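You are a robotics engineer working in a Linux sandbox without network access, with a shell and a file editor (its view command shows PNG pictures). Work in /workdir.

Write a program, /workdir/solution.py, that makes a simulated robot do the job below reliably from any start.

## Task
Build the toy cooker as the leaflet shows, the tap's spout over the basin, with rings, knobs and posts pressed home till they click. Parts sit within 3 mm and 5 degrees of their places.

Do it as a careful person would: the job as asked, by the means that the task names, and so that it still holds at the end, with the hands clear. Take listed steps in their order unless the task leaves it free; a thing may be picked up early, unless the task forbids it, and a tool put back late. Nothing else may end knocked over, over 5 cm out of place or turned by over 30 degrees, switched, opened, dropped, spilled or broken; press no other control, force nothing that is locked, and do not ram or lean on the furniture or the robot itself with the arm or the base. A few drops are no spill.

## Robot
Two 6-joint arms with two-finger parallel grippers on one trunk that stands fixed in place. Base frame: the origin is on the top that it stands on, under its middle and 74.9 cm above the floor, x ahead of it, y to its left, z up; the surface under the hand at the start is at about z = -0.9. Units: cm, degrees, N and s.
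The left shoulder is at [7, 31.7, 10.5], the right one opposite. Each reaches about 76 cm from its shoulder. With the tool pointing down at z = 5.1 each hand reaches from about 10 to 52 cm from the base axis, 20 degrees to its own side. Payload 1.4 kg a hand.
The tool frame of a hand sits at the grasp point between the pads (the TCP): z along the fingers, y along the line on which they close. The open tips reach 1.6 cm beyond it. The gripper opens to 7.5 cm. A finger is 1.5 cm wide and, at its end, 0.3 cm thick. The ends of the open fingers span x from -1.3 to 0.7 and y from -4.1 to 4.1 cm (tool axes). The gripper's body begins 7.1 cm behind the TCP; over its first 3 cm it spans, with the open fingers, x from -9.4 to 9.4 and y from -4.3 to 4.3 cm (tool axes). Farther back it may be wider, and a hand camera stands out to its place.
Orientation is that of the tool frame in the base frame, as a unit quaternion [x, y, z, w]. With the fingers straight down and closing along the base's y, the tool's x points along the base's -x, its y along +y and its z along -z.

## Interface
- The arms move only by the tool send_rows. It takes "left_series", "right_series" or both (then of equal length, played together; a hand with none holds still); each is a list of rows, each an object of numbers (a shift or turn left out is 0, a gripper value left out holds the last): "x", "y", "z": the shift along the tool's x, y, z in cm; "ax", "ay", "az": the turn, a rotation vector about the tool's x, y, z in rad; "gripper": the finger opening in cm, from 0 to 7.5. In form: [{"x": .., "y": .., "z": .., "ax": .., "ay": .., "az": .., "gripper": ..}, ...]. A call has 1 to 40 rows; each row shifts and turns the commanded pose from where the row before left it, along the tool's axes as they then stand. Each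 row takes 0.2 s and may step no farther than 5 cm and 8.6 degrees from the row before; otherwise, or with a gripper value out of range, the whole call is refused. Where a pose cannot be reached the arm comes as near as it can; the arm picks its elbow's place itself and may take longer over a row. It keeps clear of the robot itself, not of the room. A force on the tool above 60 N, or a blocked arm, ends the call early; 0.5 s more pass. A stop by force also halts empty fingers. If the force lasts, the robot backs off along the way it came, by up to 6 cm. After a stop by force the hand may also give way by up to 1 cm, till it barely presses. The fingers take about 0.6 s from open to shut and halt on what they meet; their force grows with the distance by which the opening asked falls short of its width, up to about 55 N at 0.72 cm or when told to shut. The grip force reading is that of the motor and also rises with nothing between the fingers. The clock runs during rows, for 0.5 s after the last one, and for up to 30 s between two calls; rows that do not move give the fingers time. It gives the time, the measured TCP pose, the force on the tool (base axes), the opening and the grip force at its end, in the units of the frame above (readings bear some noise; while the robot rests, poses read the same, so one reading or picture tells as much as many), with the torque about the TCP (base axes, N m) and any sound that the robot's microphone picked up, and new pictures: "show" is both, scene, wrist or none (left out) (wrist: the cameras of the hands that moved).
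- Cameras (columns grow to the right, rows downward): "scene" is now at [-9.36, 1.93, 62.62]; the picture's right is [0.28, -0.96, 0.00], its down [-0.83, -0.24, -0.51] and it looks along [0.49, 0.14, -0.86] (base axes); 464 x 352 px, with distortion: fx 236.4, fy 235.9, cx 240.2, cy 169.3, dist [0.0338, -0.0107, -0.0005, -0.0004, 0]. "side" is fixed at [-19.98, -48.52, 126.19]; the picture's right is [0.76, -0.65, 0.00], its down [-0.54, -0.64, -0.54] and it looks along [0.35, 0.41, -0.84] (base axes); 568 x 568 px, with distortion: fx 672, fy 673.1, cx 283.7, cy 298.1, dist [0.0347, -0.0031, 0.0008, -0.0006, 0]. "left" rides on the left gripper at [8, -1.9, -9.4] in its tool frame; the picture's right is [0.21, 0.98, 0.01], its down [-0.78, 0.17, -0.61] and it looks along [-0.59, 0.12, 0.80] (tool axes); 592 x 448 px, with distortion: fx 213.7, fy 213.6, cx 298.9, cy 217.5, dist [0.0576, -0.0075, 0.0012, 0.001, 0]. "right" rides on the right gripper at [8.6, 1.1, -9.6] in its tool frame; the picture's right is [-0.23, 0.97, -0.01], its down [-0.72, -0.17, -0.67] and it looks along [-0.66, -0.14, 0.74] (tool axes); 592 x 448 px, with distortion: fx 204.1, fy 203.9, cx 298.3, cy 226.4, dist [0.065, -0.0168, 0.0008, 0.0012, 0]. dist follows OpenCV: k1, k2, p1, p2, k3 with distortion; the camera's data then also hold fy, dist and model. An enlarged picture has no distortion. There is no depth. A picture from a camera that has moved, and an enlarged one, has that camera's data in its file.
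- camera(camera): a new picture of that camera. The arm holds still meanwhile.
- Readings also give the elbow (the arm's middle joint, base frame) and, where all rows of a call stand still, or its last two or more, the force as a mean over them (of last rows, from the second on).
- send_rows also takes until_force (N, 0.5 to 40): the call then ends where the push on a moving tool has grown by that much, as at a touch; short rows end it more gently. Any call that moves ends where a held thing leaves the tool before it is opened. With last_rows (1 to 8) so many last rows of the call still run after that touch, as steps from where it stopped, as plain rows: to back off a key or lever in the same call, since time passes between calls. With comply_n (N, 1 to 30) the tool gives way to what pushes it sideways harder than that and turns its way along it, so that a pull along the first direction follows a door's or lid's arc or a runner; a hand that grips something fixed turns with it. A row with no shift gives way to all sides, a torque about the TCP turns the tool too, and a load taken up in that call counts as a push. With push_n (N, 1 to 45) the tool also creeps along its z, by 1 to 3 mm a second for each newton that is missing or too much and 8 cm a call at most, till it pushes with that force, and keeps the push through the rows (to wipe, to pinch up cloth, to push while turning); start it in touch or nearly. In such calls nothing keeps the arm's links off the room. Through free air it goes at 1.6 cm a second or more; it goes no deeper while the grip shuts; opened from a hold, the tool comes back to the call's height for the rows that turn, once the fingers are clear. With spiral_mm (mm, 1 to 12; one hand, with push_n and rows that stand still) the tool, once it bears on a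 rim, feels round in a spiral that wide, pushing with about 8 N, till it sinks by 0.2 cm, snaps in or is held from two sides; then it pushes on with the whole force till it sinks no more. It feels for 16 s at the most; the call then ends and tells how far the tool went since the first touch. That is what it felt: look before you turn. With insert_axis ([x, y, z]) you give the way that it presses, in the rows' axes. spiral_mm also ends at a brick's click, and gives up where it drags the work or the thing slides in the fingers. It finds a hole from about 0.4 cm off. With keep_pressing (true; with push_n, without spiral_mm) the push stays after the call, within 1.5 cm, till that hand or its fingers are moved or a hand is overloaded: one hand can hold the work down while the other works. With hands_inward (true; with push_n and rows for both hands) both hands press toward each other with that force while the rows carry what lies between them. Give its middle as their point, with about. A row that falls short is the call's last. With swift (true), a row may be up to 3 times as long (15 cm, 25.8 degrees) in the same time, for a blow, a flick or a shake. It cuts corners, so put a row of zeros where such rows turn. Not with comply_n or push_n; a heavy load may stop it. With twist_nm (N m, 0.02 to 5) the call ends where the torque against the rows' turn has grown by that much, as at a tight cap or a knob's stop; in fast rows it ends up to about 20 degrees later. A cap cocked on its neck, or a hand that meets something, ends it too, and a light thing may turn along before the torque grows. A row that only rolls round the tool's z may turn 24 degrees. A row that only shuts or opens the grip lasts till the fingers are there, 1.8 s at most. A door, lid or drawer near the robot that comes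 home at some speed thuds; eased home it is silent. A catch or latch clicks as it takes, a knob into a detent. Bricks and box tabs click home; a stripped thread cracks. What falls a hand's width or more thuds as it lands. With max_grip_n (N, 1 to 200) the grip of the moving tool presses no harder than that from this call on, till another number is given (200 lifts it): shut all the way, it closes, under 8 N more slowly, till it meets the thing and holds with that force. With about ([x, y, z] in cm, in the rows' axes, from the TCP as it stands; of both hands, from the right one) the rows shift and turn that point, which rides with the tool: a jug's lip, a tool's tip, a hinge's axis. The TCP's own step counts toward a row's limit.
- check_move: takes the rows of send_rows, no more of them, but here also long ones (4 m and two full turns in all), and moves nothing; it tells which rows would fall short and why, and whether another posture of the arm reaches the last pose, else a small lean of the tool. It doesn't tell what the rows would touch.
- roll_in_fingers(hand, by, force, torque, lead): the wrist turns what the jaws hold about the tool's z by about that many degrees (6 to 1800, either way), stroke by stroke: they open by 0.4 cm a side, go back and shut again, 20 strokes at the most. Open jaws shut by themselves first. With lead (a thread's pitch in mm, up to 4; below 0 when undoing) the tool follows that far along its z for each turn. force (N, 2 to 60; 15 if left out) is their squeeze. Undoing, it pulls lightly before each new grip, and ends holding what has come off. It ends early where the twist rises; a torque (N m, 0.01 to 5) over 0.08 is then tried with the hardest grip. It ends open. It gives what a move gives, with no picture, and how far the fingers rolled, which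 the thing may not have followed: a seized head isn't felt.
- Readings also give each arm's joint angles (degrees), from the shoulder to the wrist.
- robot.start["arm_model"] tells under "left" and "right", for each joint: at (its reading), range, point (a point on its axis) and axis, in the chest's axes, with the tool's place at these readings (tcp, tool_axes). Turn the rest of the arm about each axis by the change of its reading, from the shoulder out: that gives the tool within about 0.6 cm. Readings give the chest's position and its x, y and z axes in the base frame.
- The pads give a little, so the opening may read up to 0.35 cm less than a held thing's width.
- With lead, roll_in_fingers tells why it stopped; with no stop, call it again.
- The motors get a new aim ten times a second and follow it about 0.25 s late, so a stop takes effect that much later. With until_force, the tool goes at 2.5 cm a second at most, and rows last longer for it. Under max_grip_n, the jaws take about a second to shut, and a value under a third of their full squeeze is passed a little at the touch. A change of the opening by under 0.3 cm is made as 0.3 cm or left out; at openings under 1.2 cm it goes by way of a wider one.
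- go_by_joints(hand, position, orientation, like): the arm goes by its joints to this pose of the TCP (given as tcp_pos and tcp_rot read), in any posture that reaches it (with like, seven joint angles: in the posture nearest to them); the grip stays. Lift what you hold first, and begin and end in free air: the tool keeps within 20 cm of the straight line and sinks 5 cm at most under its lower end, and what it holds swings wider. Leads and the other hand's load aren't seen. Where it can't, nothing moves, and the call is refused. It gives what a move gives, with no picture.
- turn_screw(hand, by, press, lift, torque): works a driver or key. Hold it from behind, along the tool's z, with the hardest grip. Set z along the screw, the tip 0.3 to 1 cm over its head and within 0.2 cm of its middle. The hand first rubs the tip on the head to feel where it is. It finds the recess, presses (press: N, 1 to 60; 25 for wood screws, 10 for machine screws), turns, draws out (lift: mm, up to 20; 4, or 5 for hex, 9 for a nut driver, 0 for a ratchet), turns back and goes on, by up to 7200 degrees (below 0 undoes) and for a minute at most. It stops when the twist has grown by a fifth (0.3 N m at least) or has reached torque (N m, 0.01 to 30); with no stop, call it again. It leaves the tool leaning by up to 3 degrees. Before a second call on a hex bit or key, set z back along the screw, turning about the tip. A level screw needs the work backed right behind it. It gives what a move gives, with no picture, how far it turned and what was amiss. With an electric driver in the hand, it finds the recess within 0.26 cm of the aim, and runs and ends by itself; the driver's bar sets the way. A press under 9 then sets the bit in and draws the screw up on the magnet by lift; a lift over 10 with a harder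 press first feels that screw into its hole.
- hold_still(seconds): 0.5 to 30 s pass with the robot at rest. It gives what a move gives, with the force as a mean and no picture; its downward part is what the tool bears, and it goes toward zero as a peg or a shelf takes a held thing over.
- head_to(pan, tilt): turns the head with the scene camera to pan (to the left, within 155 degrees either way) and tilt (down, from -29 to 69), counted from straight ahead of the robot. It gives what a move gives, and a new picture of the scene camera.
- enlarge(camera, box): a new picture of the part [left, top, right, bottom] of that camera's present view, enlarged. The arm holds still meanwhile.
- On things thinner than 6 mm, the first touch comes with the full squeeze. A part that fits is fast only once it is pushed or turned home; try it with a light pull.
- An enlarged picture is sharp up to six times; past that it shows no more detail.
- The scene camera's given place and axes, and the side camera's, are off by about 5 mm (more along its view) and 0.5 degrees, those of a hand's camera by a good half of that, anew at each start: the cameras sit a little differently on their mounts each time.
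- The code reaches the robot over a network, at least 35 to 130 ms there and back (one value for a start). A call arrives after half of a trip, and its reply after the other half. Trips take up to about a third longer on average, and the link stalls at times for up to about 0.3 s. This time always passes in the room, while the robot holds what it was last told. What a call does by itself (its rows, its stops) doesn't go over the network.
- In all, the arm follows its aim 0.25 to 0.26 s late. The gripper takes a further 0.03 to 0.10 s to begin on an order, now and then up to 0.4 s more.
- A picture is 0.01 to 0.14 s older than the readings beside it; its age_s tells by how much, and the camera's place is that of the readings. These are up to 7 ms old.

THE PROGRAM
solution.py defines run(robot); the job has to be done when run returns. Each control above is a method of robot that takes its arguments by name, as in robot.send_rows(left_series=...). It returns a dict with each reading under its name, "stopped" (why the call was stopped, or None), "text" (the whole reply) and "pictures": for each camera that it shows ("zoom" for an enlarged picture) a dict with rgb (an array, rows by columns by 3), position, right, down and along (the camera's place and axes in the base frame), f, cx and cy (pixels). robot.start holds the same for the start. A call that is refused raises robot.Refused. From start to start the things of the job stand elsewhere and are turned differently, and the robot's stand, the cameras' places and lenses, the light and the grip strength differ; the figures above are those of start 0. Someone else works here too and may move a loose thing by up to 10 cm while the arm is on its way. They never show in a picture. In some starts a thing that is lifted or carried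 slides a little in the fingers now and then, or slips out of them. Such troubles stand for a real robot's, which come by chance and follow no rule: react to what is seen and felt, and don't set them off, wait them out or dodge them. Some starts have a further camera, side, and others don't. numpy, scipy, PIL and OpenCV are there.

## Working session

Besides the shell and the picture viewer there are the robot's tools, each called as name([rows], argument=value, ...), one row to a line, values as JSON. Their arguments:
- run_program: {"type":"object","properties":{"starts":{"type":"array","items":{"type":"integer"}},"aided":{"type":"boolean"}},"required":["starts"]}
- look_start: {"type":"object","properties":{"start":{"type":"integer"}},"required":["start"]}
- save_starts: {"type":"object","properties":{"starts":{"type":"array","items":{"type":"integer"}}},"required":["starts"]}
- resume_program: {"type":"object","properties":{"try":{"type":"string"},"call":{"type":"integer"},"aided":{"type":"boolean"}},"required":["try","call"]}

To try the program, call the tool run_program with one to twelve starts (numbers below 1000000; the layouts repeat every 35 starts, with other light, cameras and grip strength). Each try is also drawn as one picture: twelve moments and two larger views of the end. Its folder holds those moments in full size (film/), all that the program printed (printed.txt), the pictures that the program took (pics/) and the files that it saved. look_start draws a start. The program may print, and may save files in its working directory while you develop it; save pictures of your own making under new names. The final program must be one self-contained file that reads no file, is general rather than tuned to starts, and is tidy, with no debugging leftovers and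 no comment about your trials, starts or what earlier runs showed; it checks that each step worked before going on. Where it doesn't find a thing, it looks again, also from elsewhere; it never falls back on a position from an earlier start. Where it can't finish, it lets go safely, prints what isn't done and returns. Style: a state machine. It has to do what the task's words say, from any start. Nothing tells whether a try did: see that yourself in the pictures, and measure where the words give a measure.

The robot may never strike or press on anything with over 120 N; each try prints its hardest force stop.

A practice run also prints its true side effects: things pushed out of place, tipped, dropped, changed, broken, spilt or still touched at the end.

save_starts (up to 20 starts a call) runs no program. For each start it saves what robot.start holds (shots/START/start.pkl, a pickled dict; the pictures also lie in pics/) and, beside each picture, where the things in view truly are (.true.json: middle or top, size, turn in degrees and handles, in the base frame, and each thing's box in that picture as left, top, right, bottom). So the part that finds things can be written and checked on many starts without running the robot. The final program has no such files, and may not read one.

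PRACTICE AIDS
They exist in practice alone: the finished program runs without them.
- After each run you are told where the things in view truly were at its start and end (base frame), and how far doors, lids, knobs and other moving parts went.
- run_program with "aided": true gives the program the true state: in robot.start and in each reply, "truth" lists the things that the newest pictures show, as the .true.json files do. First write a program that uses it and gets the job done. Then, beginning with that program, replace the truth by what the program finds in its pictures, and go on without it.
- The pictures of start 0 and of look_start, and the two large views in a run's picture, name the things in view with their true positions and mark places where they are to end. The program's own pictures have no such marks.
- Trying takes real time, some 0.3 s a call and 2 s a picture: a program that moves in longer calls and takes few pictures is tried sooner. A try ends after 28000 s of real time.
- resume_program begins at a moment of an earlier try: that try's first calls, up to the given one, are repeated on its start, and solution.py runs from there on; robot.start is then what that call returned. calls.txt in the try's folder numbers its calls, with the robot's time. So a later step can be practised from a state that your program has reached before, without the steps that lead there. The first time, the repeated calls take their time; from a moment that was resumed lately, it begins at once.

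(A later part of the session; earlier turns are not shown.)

View /workdir/v/a.png

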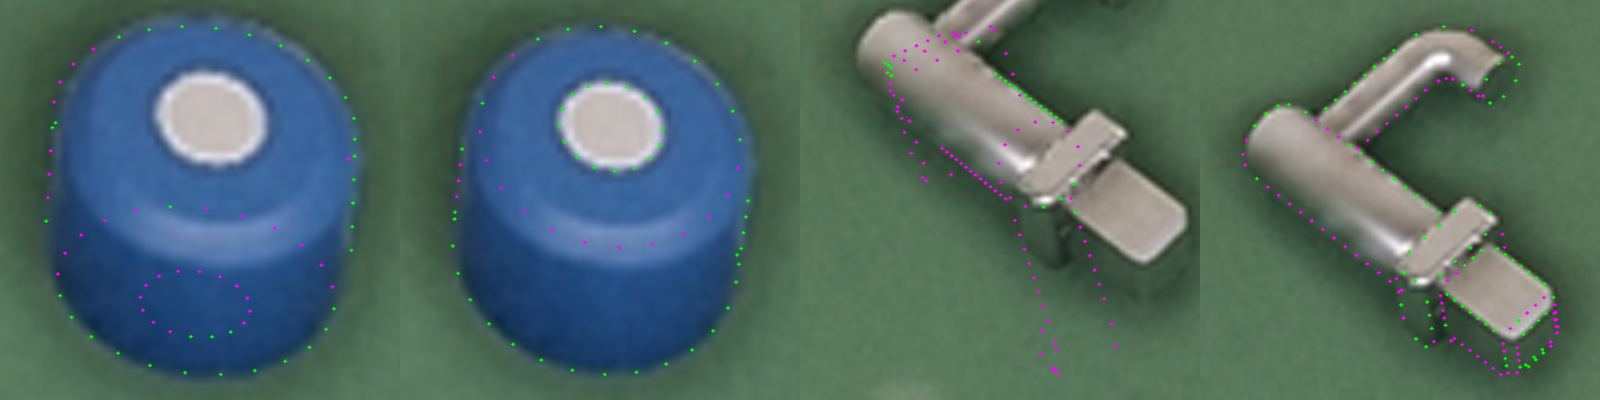

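```bash
cd /workdir && wc -l src/* && cat src/a_base.py src/b_parts.py
```

```text
   199 src/a_base.py
   311 src/b_parts.py
   275 src/c_vision.py
   302 src/d_arm.py
   371 src/e_plan.py
   261 src/f_survey.py
   225 src/g_hands.py
   246 src/z_job.py
  2190 total
"""Builds the toy cooker of the leaflet with two arms, guided by the head and hand cameras.

Lengths are in cm and angles in radians; a pose is a 4 x 4 matrix in the base frame.
"""
import itertools
from collections import Counter, namedtuple
from enum import Enum

import cv2
import numpy as np
from scipy import ndimage
from scipy.optimize import least_squares
from scipy.spatial import ConvexHull
from scipy.spatial.transform import Rotation

DEG = np.pi / 180
X, Y, Z = 0, 1, 2
RANDOM = np.random.default_rng(0)


class Trouble(Exception):
    """A step did not work out; the state machine decides how to go on."""


# ---------------------------------------------------------------- poses

def twist(v):
    """The poses that shift by v[..., :3] and turn by the rotation vectors v[..., 3:]."""
    v = np.asarray(v, float)
    out = np.zeros(v.shape[:-1] + (4, 4))
    out[..., :3, :3] = Rotation.from_rotvec(v[..., 3:].reshape(-1, 3)).as_matrix().reshape(v.shape[:-1] + (3, 3))
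    out[..., :3, 3], out[..., 3, 3] = v[..., :3], 1
    return out


def untwist(pose):
    turns = Rotation.from_matrix(pose[..., :3, :3].reshape(-1, 3, 3)).as_rotvec()
    return np.concatenate([pose[..., :3, 3], turns.reshape(pose.shape[:-2] + (3,))], -1)


def shift(x=0.0, y=0.0, z=0.0):
    out = np.tile(np.eye(4), np.broadcast(x, y, z).shape + (1, 1))
    out[..., 0, 3], out[..., 1, 3], out[..., 2, 3] = x, y, z
    return out


def turn(axis, angle):
    i, j = (axis + 1) % 3, (axis + 2) % 3
    out = np.tile(np.eye(4), np.shape(angle) + (1, 1))
    out[..., i, i] = out[..., j, j] = np.cos(angle)
    out[..., j, i] = np.sin(angle)
    out[..., i, j] = -out[..., j, i]
    return out


def inverse(pose):
    out = np.array(pose)
    out[..., :3, :3] = np.swapaxes(pose[..., :3, :3], -1, -2)
    out[..., :3, 3:] = -out[..., :3, :3] @ pose[..., :3, 3:]
    return out


def spin(pose, vectors):
    return vectors @ np.swapaxes(pose[..., :3, :3], -1, -2)


def carry(pose, points):
    return spin(pose, points) + pose[..., None, :3, 3]


def length(v):
    return np.sqrt(np.einsum("...i,...i", v, v))


def unit(v):
    return v / (length(v)[..., None] + 1e-12)


def heading(pose):
    return np.arctan2(pose[..., 1, 0], pose[..., 0, 0])


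def gap(a, b):
    """The distance and the angle between two poses."""
    v = untwist(inverse(a) @ b)
    return length(v[..., :3]), length(v[..., 3:])


def blend(a, b, shares):
    """The poses at these shares of the straight way from a to b."""
    return a @ twist(np.multiply.outer(shares, untwist(inverse(a) @ b)))


def ramp(value, low, high):
    return np.clip((value - low) / (high - low), 0, 1)


def grid(*axes):
    return np.array(list(itertools.product(*axes)), float)


CUBE = grid((-1, 1), (-1, 1), (-1, 1))


# ---------------------------------------------------------------- the robot's build

ARM_BASES = {"left": (6.0, 30.0, 10.5), "right": (6.0, -30.0, 10.5)}
SHOULDER_OUT, UPPER_ARM, FOREARM, WRIST_LINK = 2.0, 26.4, (24.5, 6.0), 7.4
WRIST_TO_TOOL = turn(Y, np.pi / 2) @ shift(4.4, 0, 16.63)
JOINT_AXES = (Z, Y, Y, Y, Z, X)
JOINT_LOW = np.array([-148, -88, 2, -88, -88, -118]) * DEG
JOINT_HIGH = np.array([148, 118, 175, 88, 88, 118]) * DEG
STIFFNESS = np.array([80.0, 80.0, 80.0, 10.0, 10.0, 10.0])        # N m per radian
SAG = np.array([0.0, 0.04, 0.08, 0.3, 0.9, 0.0]) * DEG            # bending that the readings miss, per N m
BACKLASH = np.array([0.1, 0.0, 0.0, 0.0, 0.02, 0.04]) * DEG
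STOWED = np.array([0, -45, 110, -25, 0, 0]) * DEG
FINGER_TIP, WIDEST = 1.6, 7.5
POINTING_DOWN = turn(Y, np.pi)
NECK, NECK_TO_EYE = (-16.0, 0.0, 69.4), shift(9.37, 0, 2.51) @ turn(Y, np.pi / 2) @ turn(Z, -np.pi / 2)


def links(base, q):
    """The frames of the six joints, and that of the tool, at the joint angles q[..., 6]."""
    steps = (base, shift(SHOULDER_OUT), shift(z=UPPER_ARM) @ turn(Y, -np.pi / 2),
             shift(FOREARM[0], 0, FOREARM[1]), shift(WRIST_LINK), np.eye(4))
    frames = [np.eye(4)]
    for i, (step, axis) in enumerate(zip(steps, JOINT_AXES)):
        frames.append(frames[-1] @ step @ turn(axis, q[..., i]))
    return frames[1:] + [frames[-1] @ WRIST_TO_TOOL]


def tool_at(base, q):
    return links(base, q)[-1]


def joints_for(base, tool):
    """The joint angles for tool poses; nan where the arm is too short."""
    wrist = inverse(base) @ tool @ inverse(WRIST_TO_TOOL)
    place = wrist[..., :3, 3]
    swing = np.arctan2(place[..., 1], place[..., 0])
    axes = turn(Z, -swing) @ wrist
    pitch = np.arctan2(-axes[..., 2, 0], axes[..., 0, 0])
    out = np.hypot(place[..., 0], place[..., 1]) - SHOULDER_OUT - WRIST_LINK * np.cos(pitch)
    up = place[..., 2] + WRIST_LINK * np.sin(pitch)
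    forearm = np.hypot(*FOREARM)
    cosine = (out ** 2 + up ** 2 - UPPER_ARM ** 2 - forearm ** 2) / (2 * UPPER_ARM * forearm)
    bend = np.arccos(np.where(abs(cosine) <= 1, cosine, np.nan))
    shoulder = np.arctan2(out, up) - np.arctan2(forearm * np.sin(bend), UPPER_ARM + forearm * cosine)
    elbow = bend + np.arctan2(FOREARM[1], FOREARM[0])
    nod = (pitch - shoulder - elbow + 1.5 * np.pi) % (2 * np.pi) - np.pi
    return np.stack([swing, shoulder, elbow, nod, np.arcsin(np.clip(axes[..., 1, 0], -1, 1)),
                     np.arctan2(-axes[..., 1, 2], axes[..., 1, 1])], -1)


def joint_torques(frames, point, force):
    """What a force (N) at a point does about each joint (N m)."""
    return np.stack([(np.cross(point - f[..., :3, 3], force) * f[..., :3, axis]).sum(-1) / 100
                     for f, axis in zip(frames, JOINT_AXES)], -1)


def own_weight(q):
    """The torques of the arm's weight about its joints."""
    frames, total = links(np.eye(4), q), 0
    for link, middle, weight in ((1, (0, 0, 13.2), 11.8), (2, (12.2, 0, 3), 9.8), (3, (3.5, 0, 0), 8.3),
                                 (5, (7, 0, 0), 8.8)):
        point = carry(frames[link], np.array([middle], float))[..., 0, :]
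        total = total + joint_torques(frames, point, (0, 0, -weight)) * (np.arange(6) <= link)
    return total


def hand_balls(camera):
    """Balls (x, y, z, radius, jaw) in the tool frame that cover the shut gripper and its camera."""
    balls = []
    for z, back, thick in ((1.45, -0.8, 0.3), (0.8, -1.4, 0.56), (0, -2.2, 0.85), (-1.1, -3.2, 1.25),
                           (-2.4, -4.4, 1.7), (-3.9, -5.9, 2.2), (-5.9, -9.7, 2.5)):
        r = thick / 2
        for x in np.linspace(0.7 - r, back + r, 2 + int(-back / 2.5)):
            balls += [(x, jaw * r, z, r, jaw) for jaw in (-1, 1)]
    balls += [(x, y, -7.9, 1.7, 0) for x in (-8.4, -5.7, -3, -0.4) for y in (-3.3, -1.1, 1.1, 3.3)]
    balls += [(-4.4, 0, z, 3.6, 0) for z in (-11, -15)]
    balls += [(camera[0] + 0.6, camera[1], camera[2] - 1.0, 1.9, 0)]
    balls += [(x, camera[1] * x / 8, -11.7, 1.3, 0) for x in (0.5, 3, 5.5)]
    return np.array(balls)


def hand_hulls(opening):
    """The corners of convex bodies in the tool frame that cover the fingers and their rail, with a little to spare."""
    finger = np.array([(1, -0.15, 1.9), (1, 0.5, 1.9), (-1.3, -0.15, 1.9), (-1.3, 0.5, 1.9), (1, -0.15, -7),
                       (1, 2.9, -7), (1, 2.9, -4.5), (-9.6, -0.15, -7), (-9.6, 2.9, -7), (-9.6, -0.15, -5.5)])
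    return [(finger + (0, opening / 2, 0)) * (1, jaw, 1) for jaw in (-1, 1)] + [(-4.3, 0, -8) + CUBE * (5.3, 4.7, 2)]


LINK_BALLS = {3: np.array([(7.4, 0, 0, 4.3), (7.4, 0, 6, 4.5)]),
              2: np.array([(x, 0, 6, 4.3) for x in (24.5, 18, 12, 6, 0)]),
              1: np.array([(0, 0, z, 5.0) for z in (26.4, 21, 15, 9)])}
ROBOT_BOXES = ([((6, y, 0), (4.5, 10.5, 2.2)) for y in (-30, 30)] + [((6, y, 7), (5, 5, 7)) for y in (-30, 30)]
               + [((0, 0, 0), (5, 5, 3.5)), ((0, 0, 5), (3, 3, 5)), ((-12, 0, 62), (8, 9, 8))]
               + [((-0.38 * (z - 8), 0, z), (3.5, 2.5, 5)) for z in (14, 24, 34, 44, 52)])
MAST_BALLS = np.array([(-0.38 * (z - 8), 0, z, 2.6) for z in range(8, 50, 2)])


# ---------------------------------------------------------------- the parts

CHAMFER, CLICK_FORCE = 0.15, 48                         # the hardest push for a click, in N
BLOCK = dict(long=27.0, wide=17.0, high=6.5, body=6.1, basin=2.44, tap=1.2, post_long=2.46, post_wide=1.86)
BASIN = dict(high=2.6, rim=2.8, inner=2.15, body=2.39, sunk=1.8, foot=0.28)
TAP = dict(tenon=1.14, sunk=1.6, collar=1.7, neck=0.72, column=0.66, high=4.8, arm=3.99, out=3.3, pipe=0.43,
           nozzle=2.62, bend=0.62)
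RING = dict(high=1.5, radius=2.7, first=0.645, pitch=0.342, fillet=0.07)
KNOB = dict(high=2.0, radius=1.4, dot=0.5, fillet=0.46)
POST = dict(long=2.4, wide=1.8, shoulder=12.7, high=14.3, pin=0.5, groove=0.665, sunk=2.2)
BOARD = dict(long=22.1, thick=0.6, high=10.4)
PLANK = dict(long=27.0, wide=4.0, high=1.6, hole=0.62)
REST = dict(long=25.0, wide=9.0, high=2.2, floor=0.6, post_x=8.5, post_y=-2.2, board_y=2.4)
LEAFLET = dict(long=42.0, deep=19.3, high=26.5)

# The leaflet's steps in their order: the kind of part, and its place from the middle of the block's top.
STEPS = (("basin", (7.0, -0.6, -BASIN["sunk"])),
         ("tap", (7.0, 4.0, 0)),
         ("ring", (-8.8, 0.3, 0)), ("ring", (-2.0, 0.3, 0)),
         ("red knob", (-8.8, -6.0, 0)), ("red knob", (-2.0, -6.0, 0)), ("blue knob", (7.0, -6.0, 0)),
         ("post", (-11.8, 6.9, -POST["sunk"])), ("post", (11.8, 6.9, -POST["sunk"])),
         ("board", (0, 6.9, 0)),
         ("plank", (0, 6.9, POST["shoulder"] - POST["sunk"])))


class Kind:
    """What all parts of one kind share: the outline that cameras see, the bulk, and the ways to hold them.

    The methods take the lengths of the nominal toy and store them multiplied by its scale.
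    """

    def __init__(self, name, colour, scale, folds=1, entry=0.0, drop=0.0, clicks=False, squeeze=200):
        self.name, self.colour, self.scale, self.clicks = name, colour, scale, clicks
        self.entry = entry * scale                      # how far the part goes in from the first touch
        self.drop = drop * scale                        # how far above its seat it may be let go
        self.squeeze = squeeze                          # the hardest grip that it gets, in N
        self.round = folds > 4
        self.twins = turn(Z, np.arange(folds) * 2 * np.pi / folds)
        self.marks, self.tubes, self.boxes, self.solids = [], [], [], []
        self.grasps, self.settles, self.widths, self.costs, self.lies = [], [], [], [], []
        self.skirt = np.zeros((0, 3))                   # points beside a large thing that do not have its colour

    def line(self, a, b, count):
        a, b = np.array(a) * self.scale, np.array(b) * self.scale
        self.marks += [(a + (b - a) * (i + 1) / (count + 1), unit(b - a)) for i in range(count)]

    def rectangle(self, x, y, z, long, wide, step):
        for k in (-0.5, 0.5):
            self.line((x - long / 2, y + k * wide, z), (x + long / 2, y + k * wide, z), int(long / step))
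            self.line((x + k * long, y - wide / 2, z), (x + k * long, y + wide / 2, z), int(wide / step))

    def circle(self, x, y, z, radius, count):
        for a in np.arange(count) * 2 * np.pi / count:
            c, s = np.cos(a), np.sin(a)
            self.marks.append((np.array([x + radius * c, y + radius * s, z]) * self.scale, np.array([-s, c, 0])))

    def tube(self, a, b, radius, count):
        self.tubes.append((np.array(a) * self.scale, np.array(b) * self.scale, radius * self.scale, count))

    def bulk(self, x, y, low, high, long, wide, sides=4):
        """An upright prism, with that many sides, that hides things and must not be run into."""
        middle, half = np.array([[x, y, (low + high) / 2], [long / 2, wide / 2, (high - low) / 2]]) * self.scale
        self.boxes.append((middle, half))
        self.solids.append(prism(middle, half, sides))

    def cuboid(self, low, high, long, wide, step):
        self.bulk(0, 0, low, high, long, wide)
        for z in (low, high):
            self.rectangle(0, 0, z, long, wide, step)
        for x, y in grid((-long / 2, long / 2), (-wide / 2, wide / 2)):
            self.line((x, y, low), (x, y, high), int((high - low) / step))

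    def cylinder(self, low, high, radius, count):
        self.bulk(0, 0, low, high, 2 * radius, 2 * radius, 12)
        self.tube((0, 0, low), (0, 0, high), radius, count)

    def grasp(self, point, swing, tilt, beyond, width, cost, lie=np.eye(4), skews=()):
        """A grasp from above whose fingertips reach that far beyond the point, tilted about the closing line.

        The hand may also come at one of the skews, and the pads then turn the part square as they close.
        """
        self.settles += [len(self.grasps)] * (1 + len(skews))
        for skew in (0, *skews):
            self.grasps.append(shift(*np.array(point) * self.scale) @ inverse(lie) @ turn(Z, (swing + skew) * DEG)
                               @ turn(Y, -tilt * DEG) @ POINTING_DOWN @ shift(z=beyond - FINGER_TIP))
            self.widths.append(width * self.scale)
            self.costs.append(cost + abs(skew) / 8)

    def finish(self, *lies):
        """Takes the turns in which the part can lie on a table, the usual one first."""
        self.points, self.directions = (np.array(v) for v in zip(*self.marks))
        self.grasps, self.widths, self.costs = np.array(self.grasps), np.array(self.widths), np.array(self.costs)
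        self.corners = np.vstack([middle + half * CUBE for middle, half in self.boxes])
        self.middle = (self.corners.min(0) + self.corners.max(0)) / 2
        self.radius = length(self.corners - self.middle).max()
        for lie in lies:
            lowest = carry(lie, self.outline(self.middle + 99 * lie[0, :3])[0] - self.middle)[:, 2].min()
            self.lies.append(shift(z=-lowest) @ lie @ shift(*-self.middle))
        balls = []
        for middle, half in self.boxes:
            r = np.clip(half.min(), 0.6, 1.4)
            spans = [np.linspace(-h, h, int(np.ceil(h / r * 0.8)) + 1) for h in np.maximum(half - 0.8 * r, 0)]
            balls += [(*(middle + p), r) for p in grid(*spans)]
        self.balls = np.array(balls)
        low, high = self.corners.min(0), self.corners.max(0)
        cloud = low + (high - low) * (np.arange(1500)[:, None] * (0.8192, 0.6710, 0.5497) % 1)
        self.skin = cloud[hidden(cloud, cloud + 1e-3, self.solids, 0.08)][:60]      # points that lie within the part
        return self

    def outline(self, eye):
        """The points and directions of the edges, with the flanks of round bodies as seen from that point."""
        points, directions = [self.points], [self.directions]
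        for a, b, radius, count in self.tubes:
            axis = unit(b - a)
            toward = eye - a - axis * ((eye - a) @ axis)
            near = radius / max(length(toward), radius)
            along = a + np.outer(np.arange(1, count + 1) / (count + 1), b - a) + radius * near * unit(toward)
            aside = radius * np.sqrt(1 - near ** 2) * np.cross(axis, unit(toward))
            points += [along + aside, along - aside]
            directions.append(np.tile(axis, (2 * count, 1)))
        return np.vstack(points), np.vstack(directions)

    def nearest_twin(self, pose, to):
        """Of the poses in which the part looks the same as in this one, the nearest to another."""
        if self.round:
            between = inverse(pose) @ to
            return pose @ turn(Z, np.arctan2(between[1, 0] - between[0, 1], between[0, 0] + between[1, 1]))
        twins = pose @ self.twins
        return twins[gap(twins, to)[1].argmin()]


def prism(middle, half, sides=4):
    """The planes (normal and offset, negative inside) of an upright prism."""
    angles = np.arange(sides) * 2 * np.pi / sides
    normals = np.vstack([np.c_[np.cos(angles), np.sin(angles), 0 * angles], [[0, 0, 1], [0, 0, -1]]])
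    reach = length(normals * half) * np.where(normals[:, 2] == 0, 1 if sides == 4 else np.cos(np.pi / sides), 1)
    return np.c_[normals, -reach - normals @ middle]


UPRIGHT, ON_ITS_SIDE, UPSIDE_DOWN = np.eye(4), turn(Y, np.pi / 2), turn(Y, np.pi)


def make_block(scale):
    d, kind = BLOCK, Kind("block", "wood", scale)
    kind.cuboid(-d["body"], 0, d["long"], d["wide"], 0.8)
    kind.circle(0, 0, -d["high"], 1, 4)                 # where its feet meet the table
    for name, (x, y, _) in STEPS:
        if name == "basin":
            kind.circle(x, y, 0, d["basin"], 32)
        elif name == "tap":
            kind.rectangle(x, y, 0, d["tap"], d["tap"], 0.29)
        elif name == "post":
            kind.rectangle(x, y, 0, d["post_long"], d["post_wide"], 0.35)
        elif name == "ring" or "knob" in name:
            radius, high = (0.7, 0.95) if name == "ring" else (0.5, 1.25)
            kind.circle(x, y, high, radius - CHAMFER, 8)
            kind.tube((x, y, 0), (x, y, high - CHAMFER), radius, 3)
            kind.bulk(x, y, 0, high - CHAMFER, 2 * radius, 2 * radius, 8)
    x, y, _ = STEPS[0][1]
    for toward, wall, cost in ((0, d["long"] / 2 - x, 0), (-90, d["wide"] / 2 + y, 1.5)):
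        width = wall - 0.8 * d["basin"]                 # one finger in the basin's hole, the other outside
        for swing, tilt in grid((toward + 90, toward - 90), (0, 12, 24, 36, -12)):
            tips = np.array([x, y, -1.5]) + carry(turn(Z, toward * DEG), np.array([[wall - width / 2, 0, 0]]))[0]
            tips += (0.022 * tilt - 0.6) * turn(Z, swing * DEG)[:3, 0]
            kind.grasp(tips, swing, tilt, 0, width, cost + (tilt / 25) ** 2)
    return kind.finish(UPRIGHT)


def add_round_grasps(kind, low, high, radius):
    for tilt in (0, 8, 16, 24, 32, 40, 46, -10, -20, -30, -36):
        tip = low + (0.3 + 0.7 * abs(np.sin(tilt * DEG))) / kind.scale
        kind.grasp((0, 0, tip), 0, tilt, 0, 2 * radius, (tilt / 25) ** 2)
    for tilt in (55, 70, 90, 110, 125, 135, 150, 180, -45, -55, -70, -90, -110, -125, -135, -150):
        kind.grasp((0, 0, high / 2), 0, tilt, 0.4, 2 * radius, 4)


def make_basin(scale):
    d, kind = BASIN, Kind("basin", "grey", scale, 24, BASIN["sunk"], 0.4, squeeze=20)
    kind.cylinder(d["foot"], d["sunk"], d["body"], 4)
    kind.tube((0, 0, d["sunk"]), (0, 0, d["high"]), d["rim"], 3)
    kind.bulk(0, 0, d["sunk"], d["high"] - 0.05, 2 * d["rim"], 2 * d["rim"], 12)
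    kind.circle(0, 0, 0, d["body"] - d["foot"], 12)
    for z, radius in ((d["foot"], d["body"]), (d["sunk"], d["rim"]), (d["high"] - 0.04, d["rim"] - 0.04),
                      (d["high"], d["inner"])):
        kind.circle(0, 0, z, radius, 36)
    add_round_grasps(kind, d["sunk"] - 0.3, d["high"], d["rim"])
    return kind.finish(UPRIGHT, UPSIDE_DOWN)


def make_ring(scale):
    d, kind = RING, Kind("ring", "striped", scale, 24, 0.95, clicks=True)
    kind.cylinder(0, d["high"] - d["fillet"], d["radius"], 3)
    kind.circle(0, 0, 0, d["radius"], 32)
    kind.circle(0, 0, d["high"] - d["fillet"], d["radius"] - d["fillet"], 32)
    for i in range(6):
        kind.circle(0, 0, d["high"], d["first"] + i * d["pitch"], 8 + 3 * i)
    add_round_grasps(kind, 0, d["high"], d["radius"])
    return kind.finish(UPRIGHT, UPSIDE_DOWN)


def make_knob(scale, colour):
    d, kind = KNOB, Kind(colour + " knob", colour, scale, 24, 1.25, clicks=True)
    kind.cylinder(0, d["high"] - d["fillet"], d["radius"], 5)
    kind.bulk(0, 0, d["high"] - d["fillet"], d["high"], *[2 * (d["radius"] - d["fillet"])] * 2, 8)
    kind.circle(0, 0, 0, d["radius"], 28)
    kind.circle(0, 0, d["high"] - 0.3 * d["fillet"], d["radius"] - 0.3 * d["fillet"], 24)
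    kind.circle(0, 0, d["high"], d["dot"], 16)
    add_round_grasps(kind, 0.1, d["high"], d["radius"])
    return kind.finish(UPRIGHT, ON_ITS_SIDE, UPSIDE_DOWN)


def make_tap(scale):
    """The origin lies under the collar, and the spout points along -y."""
    d, kind = TAP, Kind("tap", "metal", scale, 1, TAP["sunk"], 0.7)
    kind.cuboid(CHAMFER - d["sunk"], 0, d["tenon"], d["tenon"], 0.2)
    kind.rectangle(0, 0, -d["sunk"], *[d["tenon"] - 2 * CHAMFER] * 2, 0.2)
    kind.cuboid(0, d["neck"], d["collar"], d["collar"], 0.35)
    kind.cylinder(d["neck"], d["high"], d["column"], 14)
    kind.circle(0, 0, d["high"], d["column"] - 0.05, 14)
    bend = [(0, d["bend"] * (1 - np.sin(a)) - d["out"], d["arm"] - d["bend"] * (1 - np.cos(a)))
            for a in np.arange(0, 91, 30) * DEG]
    pipe = [(0, -d["column"], d["arm"]), *bend, (0, -d["out"], d["nozzle"])]
    for a, b, count in zip(pipe, pipe[1:], (8, 1, 1, 1, 3)):
        kind.tube(a, b, d["pipe"], count)
    kind.circle(0, -d["out"], d["nozzle"], d["pipe"], 8)
    kind.bulk(0, -d["out"] / 2, d["arm"] - 0.3, d["arm"] + 0.3, 0.55, d["out"] - 0.3)
    kind.bulk(0, -d["out"], d["nozzle"], d["arm"] - 0.3, 2 * d["pipe"], 2 * d["pipe"], 8)
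    span, sides = d["column"] + d["out"] + d["pipe"], (turn(Y, 93 * DEG), turn(Y, -93 * DEG))
    for lie, flip in itertools.product(sides, (0, 180)):
        downhill = lie[2, 0] * (1 if flip else -1)

        def add(point, swing, tilt, width, cost, *skews):
            beyond = (0.75 * scale - 0.25 - 0.7 * abs(np.sin(tilt * DEG))) / np.cos(tilt * DEG)
            kind.grasp(point, swing + flip, tilt, beyond, width, cost, lie, skews)

        for tilt in (0, 15, -15) + ((28, 36, 41, 45, 48, -28) if downhill < 0 else (-22, -27, -31, -33, -35, 30, 42)):
            add((0, d["column"] - span / 2, 3.1 if tilt < -20 else 2.8), 0, tilt, span, 1.0)
        for tilt in (0, 20, 38, -20):
            add((0, 0, -0.7), 0, tilt, d["collar"], 2.0, 20, -20)
            add((0, 0, 1.8), 0, tilt, 2 * d["column"], 2.0, 20, -20)
            add((0, 0.2 - d["out"], 3.55), 90, tilt, d["arm"] + d["pipe"] - d["nozzle"], 2.5, 20, -20)
    for swing, tilt in grid((90, -90), (0, 12, 24, 36, 46, -12, -24, -36)):
        kind.grasp((0, 0, 3.2), swing, tilt, 0.8, 2 * d["column"], (tilt / 30) ** 2)
    return kind.finish(*sides, turn(X, 52 * DEG))


def make_post(scale):
    d, kind = POST, Kind("post", "wood", scale, 2, POST["sunk"], clicks=True)
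    kind.cuboid(CHAMFER, d["shoulder"], d["long"], d["wide"], 0.35)
    kind.rectangle(0, 0, 0, d["long"] - 2 * CHAMFER, d["wide"] - 2 * CHAMFER, 0.5)
    for x, y in grid((-d["long"] / 2, d["long"] / 2), (-d["groove"] / 2, d["groove"] / 2)):
        kind.line((x, y, d["sunk"]), (x, y, d["shoulder"]), 20)
        kind.line((x, y, d["sunk"]), (x, 0, d["sunk"]), 3)
    kind.cylinder(d["shoulder"], d["high"] - CHAMFER, d["pin"], 3)
    kind.circle(0, 0, d["high"], d["pin"] - CHAMFER, 10)
    for swing, tilt, z in grid((0, 90), (0, 10, 20, 30, 40, 48, 56, 66, 74, 82, -20, -35, -45), (11.3, 9.3, 7)):
        kind.grasp((0, 0, z), swing, tilt, 1.3 if abs(tilt) < 42 else 0.4, d["long"] if swing else d["wide"],
                   (tilt / 35) ** 2 + swing / 120 + (0.4 if z > 11 else 0))
    return kind.finish(turn(X, np.pi / 2), ON_ITS_SIDE)


def make_board(scale):
    d, kind = BOARD, Kind("board", "teal", scale, 2, POST["shoulder"] - POST["sunk"], 1.5)
    kind.cuboid(0, d["high"], d["long"], d["thick"], 0.55)
    for x, tilt, deep in grid(np.arange(-4, 5) * 2.4, (20, 27, 34, 41, 48, 55, 62, -25, -35, -45), (1.0, 2.0, 3.0)):
        kind.grasp((x, 0, d["high"] - deep), 0, tilt, 1.2, d["thick"], (tilt / 45) ** 2 + (x / 6) ** 2 + 0.6 / deep)
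    return kind.finish(turn(X, np.pi / 2))


def make_plank(scale):
    d, kind = PLANK, Kind("plank", "red", scale, 2, POST["high"] - POST["shoulder"])
    kind.cuboid(0, d["high"], d["long"], d["wide"], 0.5)
    for name, (x, _, _) in STEPS:
        if name == "post":
            kind.circle(x, 0, d["high"], d["hole"], 14)
    for x, tilt in grid((-7, -3.5, 0, 3.5), (0, 10, 17, 24, 31, 38, 45, -15, -25, -34)):
        tip = (0.3 + 0.7 * abs(np.sin(tilt * DEG))) / scale
        kind.grasp((x, 0, tip), 0, tilt, 0, d["wide"], (tilt / 30) ** 2 + (x / 4) ** 2)
    return kind.finish(UPRIGHT)


def make_rest(scale):
    d, kind = REST, Kind("rest", "grey", scale)
    kind.cuboid(0, d["high"], d["long"], d["wide"], 0.7)
    kind.rectangle(0, d["post_y"], d["high"], 1.25, 1.25, 0.3)
    return kind.finish(UPRIGHT)


def make_leaflet(scale):
    """A card folded to a roof whose ridge runs along x; the printed side faces -y."""
    d, kind = LEAFLET, Kind("leaflet", "grey", scale)
    for x, z in grid((-0.5, 0.5), (0, 1)):
        foot, ridge = (x * d["long"], -d["deep"] / 2, 0), (x * d["long"], 0, d["high"])
        kind.line(foot, ridge, 12)
        kind.line((0, *(ridge if z else foot)[1:]), ridge if z else foot, 16)
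    for low in np.arange(8) / 8:
        kind.bulk(0, 0, low * d["high"], (low + 1 / 8) * d["high"], d["long"], (1 - low) * d["deep"])
    kind.finish(UPRIGHT)
    face = scale * np.array([[d["long"], 0, 0], [0, d["deep"] / 2, d["high"]], [0, -d["deep"] / 2, 0]])
    kind.skin = grid(np.linspace(-0.46, 0.46, 10), (0.04, 0.15, 0.3, 0.5), [1]) @ face
    kind.skirt = np.vstack([grid(np.linspace(-0.5, 0.5, 10), [-0.07], [1]), grid((-0.55, 0.55), (0.03, 0.15, 0.3), [1])]) @ face
    kind.solids = []
    return kind


def make_kinds(scale):
    kinds = [make(scale) for make in (make_block, make_rest, make_basin, make_tap, make_ring, make_post,
                                      make_board, make_plank)]
    return {kind.name: kind for kind in kinds + [make_knob(scale, "red"), make_knob(scale, "blue")]}
```

```bash
cd /workdir && cat src/c_vision.py
```

```text
# ---------------------------------------------------------------- pictures

class Lens:
    def __init__(self, data):
        self.focal = np.array([data["f"], data.get("fy", data["f"])])
        self.centre = np.array([data["cx"], data["cy"]]) - 0.5
        self.warp = np.array(data.get("dist", np.zeros(5)), float)
        self.size = np.array(data["rgb"].shape[1::-1])

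    def project(self, points):
        """The pixels of points that are given in the camera's frame."""
        u = points[..., :2] / np.maximum(points[..., 2:], 0.3)
        if self.warp.any():
            k1, k2, p1, p2 = self.warp[:4]
            r2 = np.minimum(u[..., :1] ** 2 + u[..., 1:] ** 2, 3.5)
            u = u * (1 + r2 * (k1 + r2 * k2) + 2 * np.clip(u @ [[p2], [p1]], -0.01, 0.01)) + r2 * (p2, p1)
        return u * self.focal + self.centre

    def holds(self, pixels, border=3):
        return ((pixels > border) & (pixels < self.size - 1 - border)).all(-1)


def given_pose(data):
    u, _, v = np.linalg.svd(np.array([data["right"], data["down"], data["along"]]).T)
    pose = shift(*data["position"])
    pose[:3, :3] = u @ v
    return pose


def hidden(points, eye, solids, slack=0.04):
    """Which points lie behind one of the convex solids."""
    out = np.zeros(len(points), bool)
    for planes in solids:
        height = points @ planes[:, :3].T + planes[:, 3] + slack
        climb = (eye - points) @ planes[:, :3].T + 1e-9
        share = -height / climb
        out |= np.where(climb < 0, share, 0).max(1).clip(0) < np.where(climb > 0, share, 1).min(1).clip(None, 1)
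    return out


def behind_balls(points, centres, radii):
    """Which points, seen from the origin, lie behind one of the balls."""
    along = (unit(points) @ centres.T).clip(0, length(points)[:, None])
    return (length(unit(points)[:, None] * along[..., None] - centres) < radii).any(1)


def lookup(image, pixels):
    """The values at the nearest pixels; zero beyond the border."""
    columns, rows = np.moveaxis((pixels + 1.5).clip(0, np.add(image.shape[:-3:-1], -1)).astype(int), -1, 0)
    return image[..., rows, columns]


class Picture(Lens):
    """One picture; pose is that of its camera as far as it is known, and the robot's bulk is in the camera's frame."""

    def __init__(self, data, pose, hulls, balls):
        super().__init__(data)
        self.rgb, self.pose, self.hulls, self.balls = data["rgb"], pose, hulls, balls
        self.given = given_pose(data)
        self.solids = [ConvexHull(hull).equations for hull in hulls]
        self.maps = {}

    def pixels(self, points):
        return self.project(carry(inverse(self.pose), points))

    def behind_robot(self, points):
        """Which points, given in the camera's frame, the robot hides."""
        return behind_balls(points, self.balls[:, :3], self.balls[:, 3]) | hidden(points, np.zeros(3), self.solids)

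    def covered(self, things, grow=0.0):
        """Which pixels show the robot or one of the things."""
        out, view = np.zeros(self.size[::-1], np.uint8), inverse(self.pose)
        shapes = self.hulls + [carry(view @ thing.pose, middle + (half + grow) * CUBE)
                               for thing in things for middle, half in thing.kind.boxes]
        for centre, radius in zip(self.balls[:, :3], self.balls[:, 3]):
            shapes.append(centre + halo(centre) * (radius + grow))
        for corners in shapes:
            if corners[:, 2].min() > 1:
                cv2.fillConvexPoly(out, cv2.convexHull(np.round(self.project(corners)).astype(np.int32)), 1)
        return out > 0

    def colour(self, name):
        """How much each pixel has that colour, from 0 to 1, with a blank border for lookup."""
        if "table" not in self.maps:
            red, green, blue = np.log(cv2.GaussianBlur(self.rgb, (0, 0), 0.7) + np.float32(10)).transpose(2, 0, 1)
            a, b, v = red - green, blue - green, (red + green + blue) / 3
            greens = ((a < -0.07) & (b < -0.04) & (b > -0.5) & (v > 3.8))[::3, ::3]
            usual = [np.median(np.append(m[::3, ::3][greens], [typical] * 200))
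                     for m, typical in ((a, -0.22), (b, -0.22), (v, 4.7))]
            da, db, dv = a - usual[0], b - usual[1], v - usual[2]
            table = ramp(np.hypot(da, db / 1.4), 0.12, 0.07) * ramp(dv, -0.85, -0.6) * ramp(dv, 0.5, 0.35)
            pale = ramp(a, 0.24, 0.14) * ramp(b, -0.36, -0.26) * ramp(b, 0.16, 0.08)
            self.maps.update({key: np.pad(value.astype(np.float32), 1) for key, value in dict(
                table=table, red=ramp(a, 0.38, 0.62), blue=ramp(b - a, 0.25, 0.45) * ramp(b, 0.04, 0.16),
                wood=ramp(a, -0.03, 0.04) * ramp(a, 0.6, 0.45) * ramp(a - b, 0.12, 0.3),
                striped=np.maximum(ramp(a, 0.12, 0.4), 0.8 * ramp(dv, -0.5, -0.8)),
                grey=pale * ramp(da, 0.04, 0.12) * ramp(dv, -0.6, -0.3),
                metal=pale * np.maximum(ramp(da, 0.03, 0.12), ramp(abs(dv), 0.3, 0.6)),
                teal=ramp(a, -0.03, -0.1) * ramp(db - da, 0.04, 0.09) * ramp(dv, -0.25, -0.05)).items()})
        return self.maps[name]

    def edges(self, level):
        """The strength of edges across eight directions in the picture halved that many times."""
        if level not in self.maps:
            image = self.rgb.astype(np.float32)
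            for _ in range(level):
                image = cv2.pyrDown(image)
            image = cv2.GaussianBlur(image, (0, 0), 1.1)
            dx, dy = (cv2.Sobel(image, cv2.CV_32F, *d) / (image.mean(2, keepdims=True) + 40) for d in ((1, 0), (0, 1)))
            xx, xy, yy = ((p * q).sum(2) for p, q in ((dx, dx), (dx, dy), (dy, dy)))
            across = np.array([np.sqrt(abs(np.cos(a) ** 2 * xx + np.sin(2 * a) * xy + np.sin(a) ** 2 * yy))
                               for a in np.arange(8) * np.pi / 8], np.float32)
            sharp = np.maximum(across - np.roll(across, 4, 0), 0)
            self.maps[level] = np.pad(sharp / (sharp + 0.3), ((0, 0), (1, 1), (1, 1)))
        return self.maps[level]

    def seek(self, pixels, normals, reach):
        """How far the next edge lies along each normal, and how clear and square to it that is, from 0 to 1."""
        if "light" not in self.maps:
            self.maps["light"] = cv2.GaussianBlur((self.rgb / np.float32(255)) ** 2.2, (0, 0), 0.7)
        steps = np.arange(-int(reach.max()) - 2, int(reach.max()) + 3)
        lines = [(pixels + aside * normals[:, ::-1] * (1, -1))[:, None] + steps[:, None] * normals[:, None]
                 for aside in (-2, 0, 2)]
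        lines = np.array([cv2.remap(self.maps["light"], line.astype(np.float32), None, cv2.INTER_CUBIC,
                                    borderMode=cv2.BORDER_REPLICATE) for line in lines]).clip(0)
        rises = lines[:, :, 2:] - lines[:, :, :-2]
        slope, shade = length(rises.mean(0)), lines.mean(0) ** 0.45
        before, at, after = slope[:, :-2], slope[:, 1:-1], slope[:, 2:]
        skew = length(lines[0] - lines[2])[:, 2:-2] / (2 * at + 1e-6)
        contrast = length(shade[:, 3:-1] - shade[:, 1:-3]) / (shade[:, 2:-2].mean(2) + 0.16)
        contrast = np.minimum(contrast, 0.25) * ramp(skew, 0.65, 0.25)
        near = np.exp(-(steps[2:-2] / reach[:, None]) ** 2) * (abs(steps[2:-2]) <= reach[:, None])
        merit = np.where((at >= before) & (at > after), contrast * near, 0)
        best = np.arange(len(pixels)), merit.argmax(1)
        fine = (before - after)[best] / np.minimum(2 * (before - 2 * at + after)[best], -1e-9)
        return steps[2:-2][best[1]] + fine.clip(-0.5, 0.5), ramp(contrast[best], 0.025, 0.11) * (merit[best] > 0)


def halo(toward, count=12):
    """Unit vectors all round a line of sight."""
    first = unit(np.cross(toward, (0.13, 0.99, 0.01)))[..., None, :]
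    angles = np.arange(count)[:, None] * 2 * np.pi / count
    return np.cos(angles) * first + np.sin(angles) * np.cross(unit(toward)[..., None, :], first)


def colour_match(picture, kind, seen, colours=None):
    """How well the colours on and round a part suit it at the poses seen[...] in the camera's frame."""
    colours, middle = picture.colour(kind.colour) if colours is None else colours, carry(seen, kind.middle[None])
    inside = lookup(colours, picture.project(carry(seen, kind.skin))).mean(-1)
    around = middle + 1.1 * kind.radius * halo(middle[..., 0, :]) if kind.radius < 6 else carry(seen, kind.skirt)
    return inside - lookup(colours, picture.project(around)).sum(-1) / max(around.shape[-2], 1)


# ---------------------------------------------------------------- fitting outlines to pictures

class Play:
    """How things or cameras may be off together: the spreads of shifts along, and turns about, a frame's axes."""

    def __init__(self, members, frame, shifts, degrees):
        self.members, self.frame = members, frame
        self.spreads = np.r_[np.broadcast_to(shifts, 3), np.broadcast_to(degrees, 3) * DEG]


class Fit:
    """Moves things and cameras within their plays till the things' outlines lie on the edges in the pictures."""

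    def __init__(self, pictures, things, plays, others=()):
        self.pictures, self.things, self.plays = pictures, things, plays
        self.others = things + [thing for thing in others if thing not in things]
        self.start = {member: member.pose for member in pictures + things + sum((p.members for p in plays), [])}
        self.free = np.concatenate([play.spreads for play in plays]) > 0
        self.values = np.zeros(len(self.free))          # in units of the spreads
        self.knowledge, self.matches = None, {}

    def pose_of(self, member, values):
        pose = self.start[member]
        for i, play in list(enumerate(self.plays))[::-1]:
            if member in play.members:
                pose = play.frame @ twist(values[..., 6 * i:6 * i + 6] * play.spreads) @ inverse(play.frame) @ pose
        return np.broadcast_to(pose, values.shape[:-1] + (4, 4))

    def seen(self, picture, thing, values):
        return inverse(self.pose_of(picture, values)) @ self.pose_of(thing, values)

    def adopt(self, values):
        self.values = values
        for member in self.start:
            member.pose = np.array(self.pose_of(member, values))

    def undo(self):
        self.adopt(0 * self.values)

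    def sights(self, things, most):
        """For each picture and thing, the points of its outline in view and the edge's normals in the picture."""
        for picture, thing in itertools.product(self.pictures, things):
            seen = inverse(picture.pose) @ thing.pose
            points, directions = thing.kind.outline(inverse(seen)[:3, 3])
            there = carry(seen, points)
            pixels = picture.project(there)
            along = picture.project(carry(seen, points + 0.01 * directions)) - pixels
            keep = np.flatnonzero(picture.holds(pixels) & (there[:, 2] > 2)
                                  & (length(along) * there[:, 2] > 0.002 * picture.focal[0]))
            keep = keep[~picture.behind_robot(there[keep])]
            for other in self.others:
                view = inverse(other.pose) @ picture.pose
                if length(other.middle - thing.middle) < other.kind.radius + thing.kind.radius + 15:
                    keep = keep[~hidden(carry(view, there[keep]), view[:3, 3], other.kind.solids)]
            keep = keep[::len(keep) // most + 1]
            if len(keep) > 3:
                yield picture, thing, points[keep], unit(along[keep, ::-1] * (1, -1))

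    def search(self, things, rounds=8, count=400):
        """Tries poses at random, ever closer round the best ones."""
        moved = np.repeat([any(m in things + self.pictures for m in play.members) for play in self.plays], 6)
        spread, mean = np.diag(1.0 * (self.free & moved)), self.values
        for i in range(rounds):
            self.adopt(mean)
            trials = mean + RANDOM.normal(size=(count * (2 if i == 0 else 1), len(mean))) @ spread
            scores = -(trials ** 2).sum(1) / 2
            sights = list(self.sights(things, 130))
            for picture, thing, points, normals in sights:
                seen = self.seen(picture, thing, trials)
                pixels = picture.project(carry(seen, points))
                scatter = np.median(length(pixels[:40] - pixels[:40].mean(0)))
                across = np.ptp(np.median(pixels[:40], 0), axis=0).max()
                level = int(np.clip(np.log2(min(scatter / 2.5, across / 14) + 1e-3), 0, 3))
                edges = picture.edges(level)
                ways = np.round(np.arctan2(normals[:, 1], normals[:, 0]) * 8 / np.pi).astype(int) % 8
                columns, rows = (pixels / 2 ** level + 1.5).clip(0, np.add(edges.shape[:0:-1], -1)).astype(int).T
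                match = edges[ways[:, None], rows, columns].mean(0)
                match += 0.5 * colour_match(picture, thing.kind, seen)
                scores += 90 * match * min(len(points) / 40, 1) / len(sights) ** 0.5
            best = trials[np.argsort(-scores)[:count // 16]]
            weights = np.linspace(1, 0.1, len(best))
            mean = weights @ best / weights.sum()
            variances, axes = np.linalg.eigh(0.85 * np.cov(best.T) + 0.15 * spread.T @ spread)
            spread = (axes * np.sqrt(variances.clip(0))).T
        self.adopt(mean)
        return self

    def polish(self, reach=0.25, rounds=6):
        """Draws each outline to the edges that lie within reach (cm) of it."""
        nudges = np.vstack([0 * self.values, 1e-3 * np.eye(len(self.values))])
        for i in range(rounds):
            if i % 3 == 0:
                sights = list(self.sights(self.things, 400))
            rows, misses, weights, owners = [np.zeros((0, len(self.values)))], [[]], [[]], []
            for picture, thing, points, normals in sights:
                there = carry(self.seen(picture, thing, self.values + nudges), points)
                pixels, per_cm = picture.project(there), picture.focal[0] / there[0, :, 2]
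                offsets, clear = picture.seek(pixels[0], normals, np.clip(reach * 0.7 ** i * per_cm, 2, 14))
                noise = np.hypot(0.6, 0.025 * per_cm)
                rows.append(((pixels[1:] - pixels[0]) * normals).sum(-1).T * 1e3 / noise[:, None])
                misses.append(offsets / noise)
                weights.append(clear)
                owners += [thing] * len(points)
            rows, misses, weights = np.vstack(rows), np.concatenate(misses), np.concatenate(weights)
            step = 0 * self.values
            for slack in np.array([3, 2, 1.3, 1]) * max(2 * 0.7 ** i, 0.8):
                trust = weights / (1 + ((misses - rows @ step) / slack) ** 2) ** 2
                self.knowledge = 0.4 * rows.T @ (trust[:, None] * rows)
                step = np.linalg.solve(self.knowledge + np.eye(len(step)), 0.4 * rows.T @ (trust * misses) - self.values)
            self.adopt(self.values + step)
        met = weights * np.exp(-(misses - rows @ step) ** 2 / 2)
        self.matches = {thing: met[[owner is thing for owner in owners]] for thing in self.things}
        return self

    def quality(self, thing):
        """The share of a thing's outline in view that lies on edges; small where little of it shows."""
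        return self.matches[thing].sum() / (len(self.matches[thing]) + 8)

    def colour(self, thing):
        return max(colour_match(picture, thing.kind, inverse(picture.pose) @ thing.pose) for picture in self.pictures)
```

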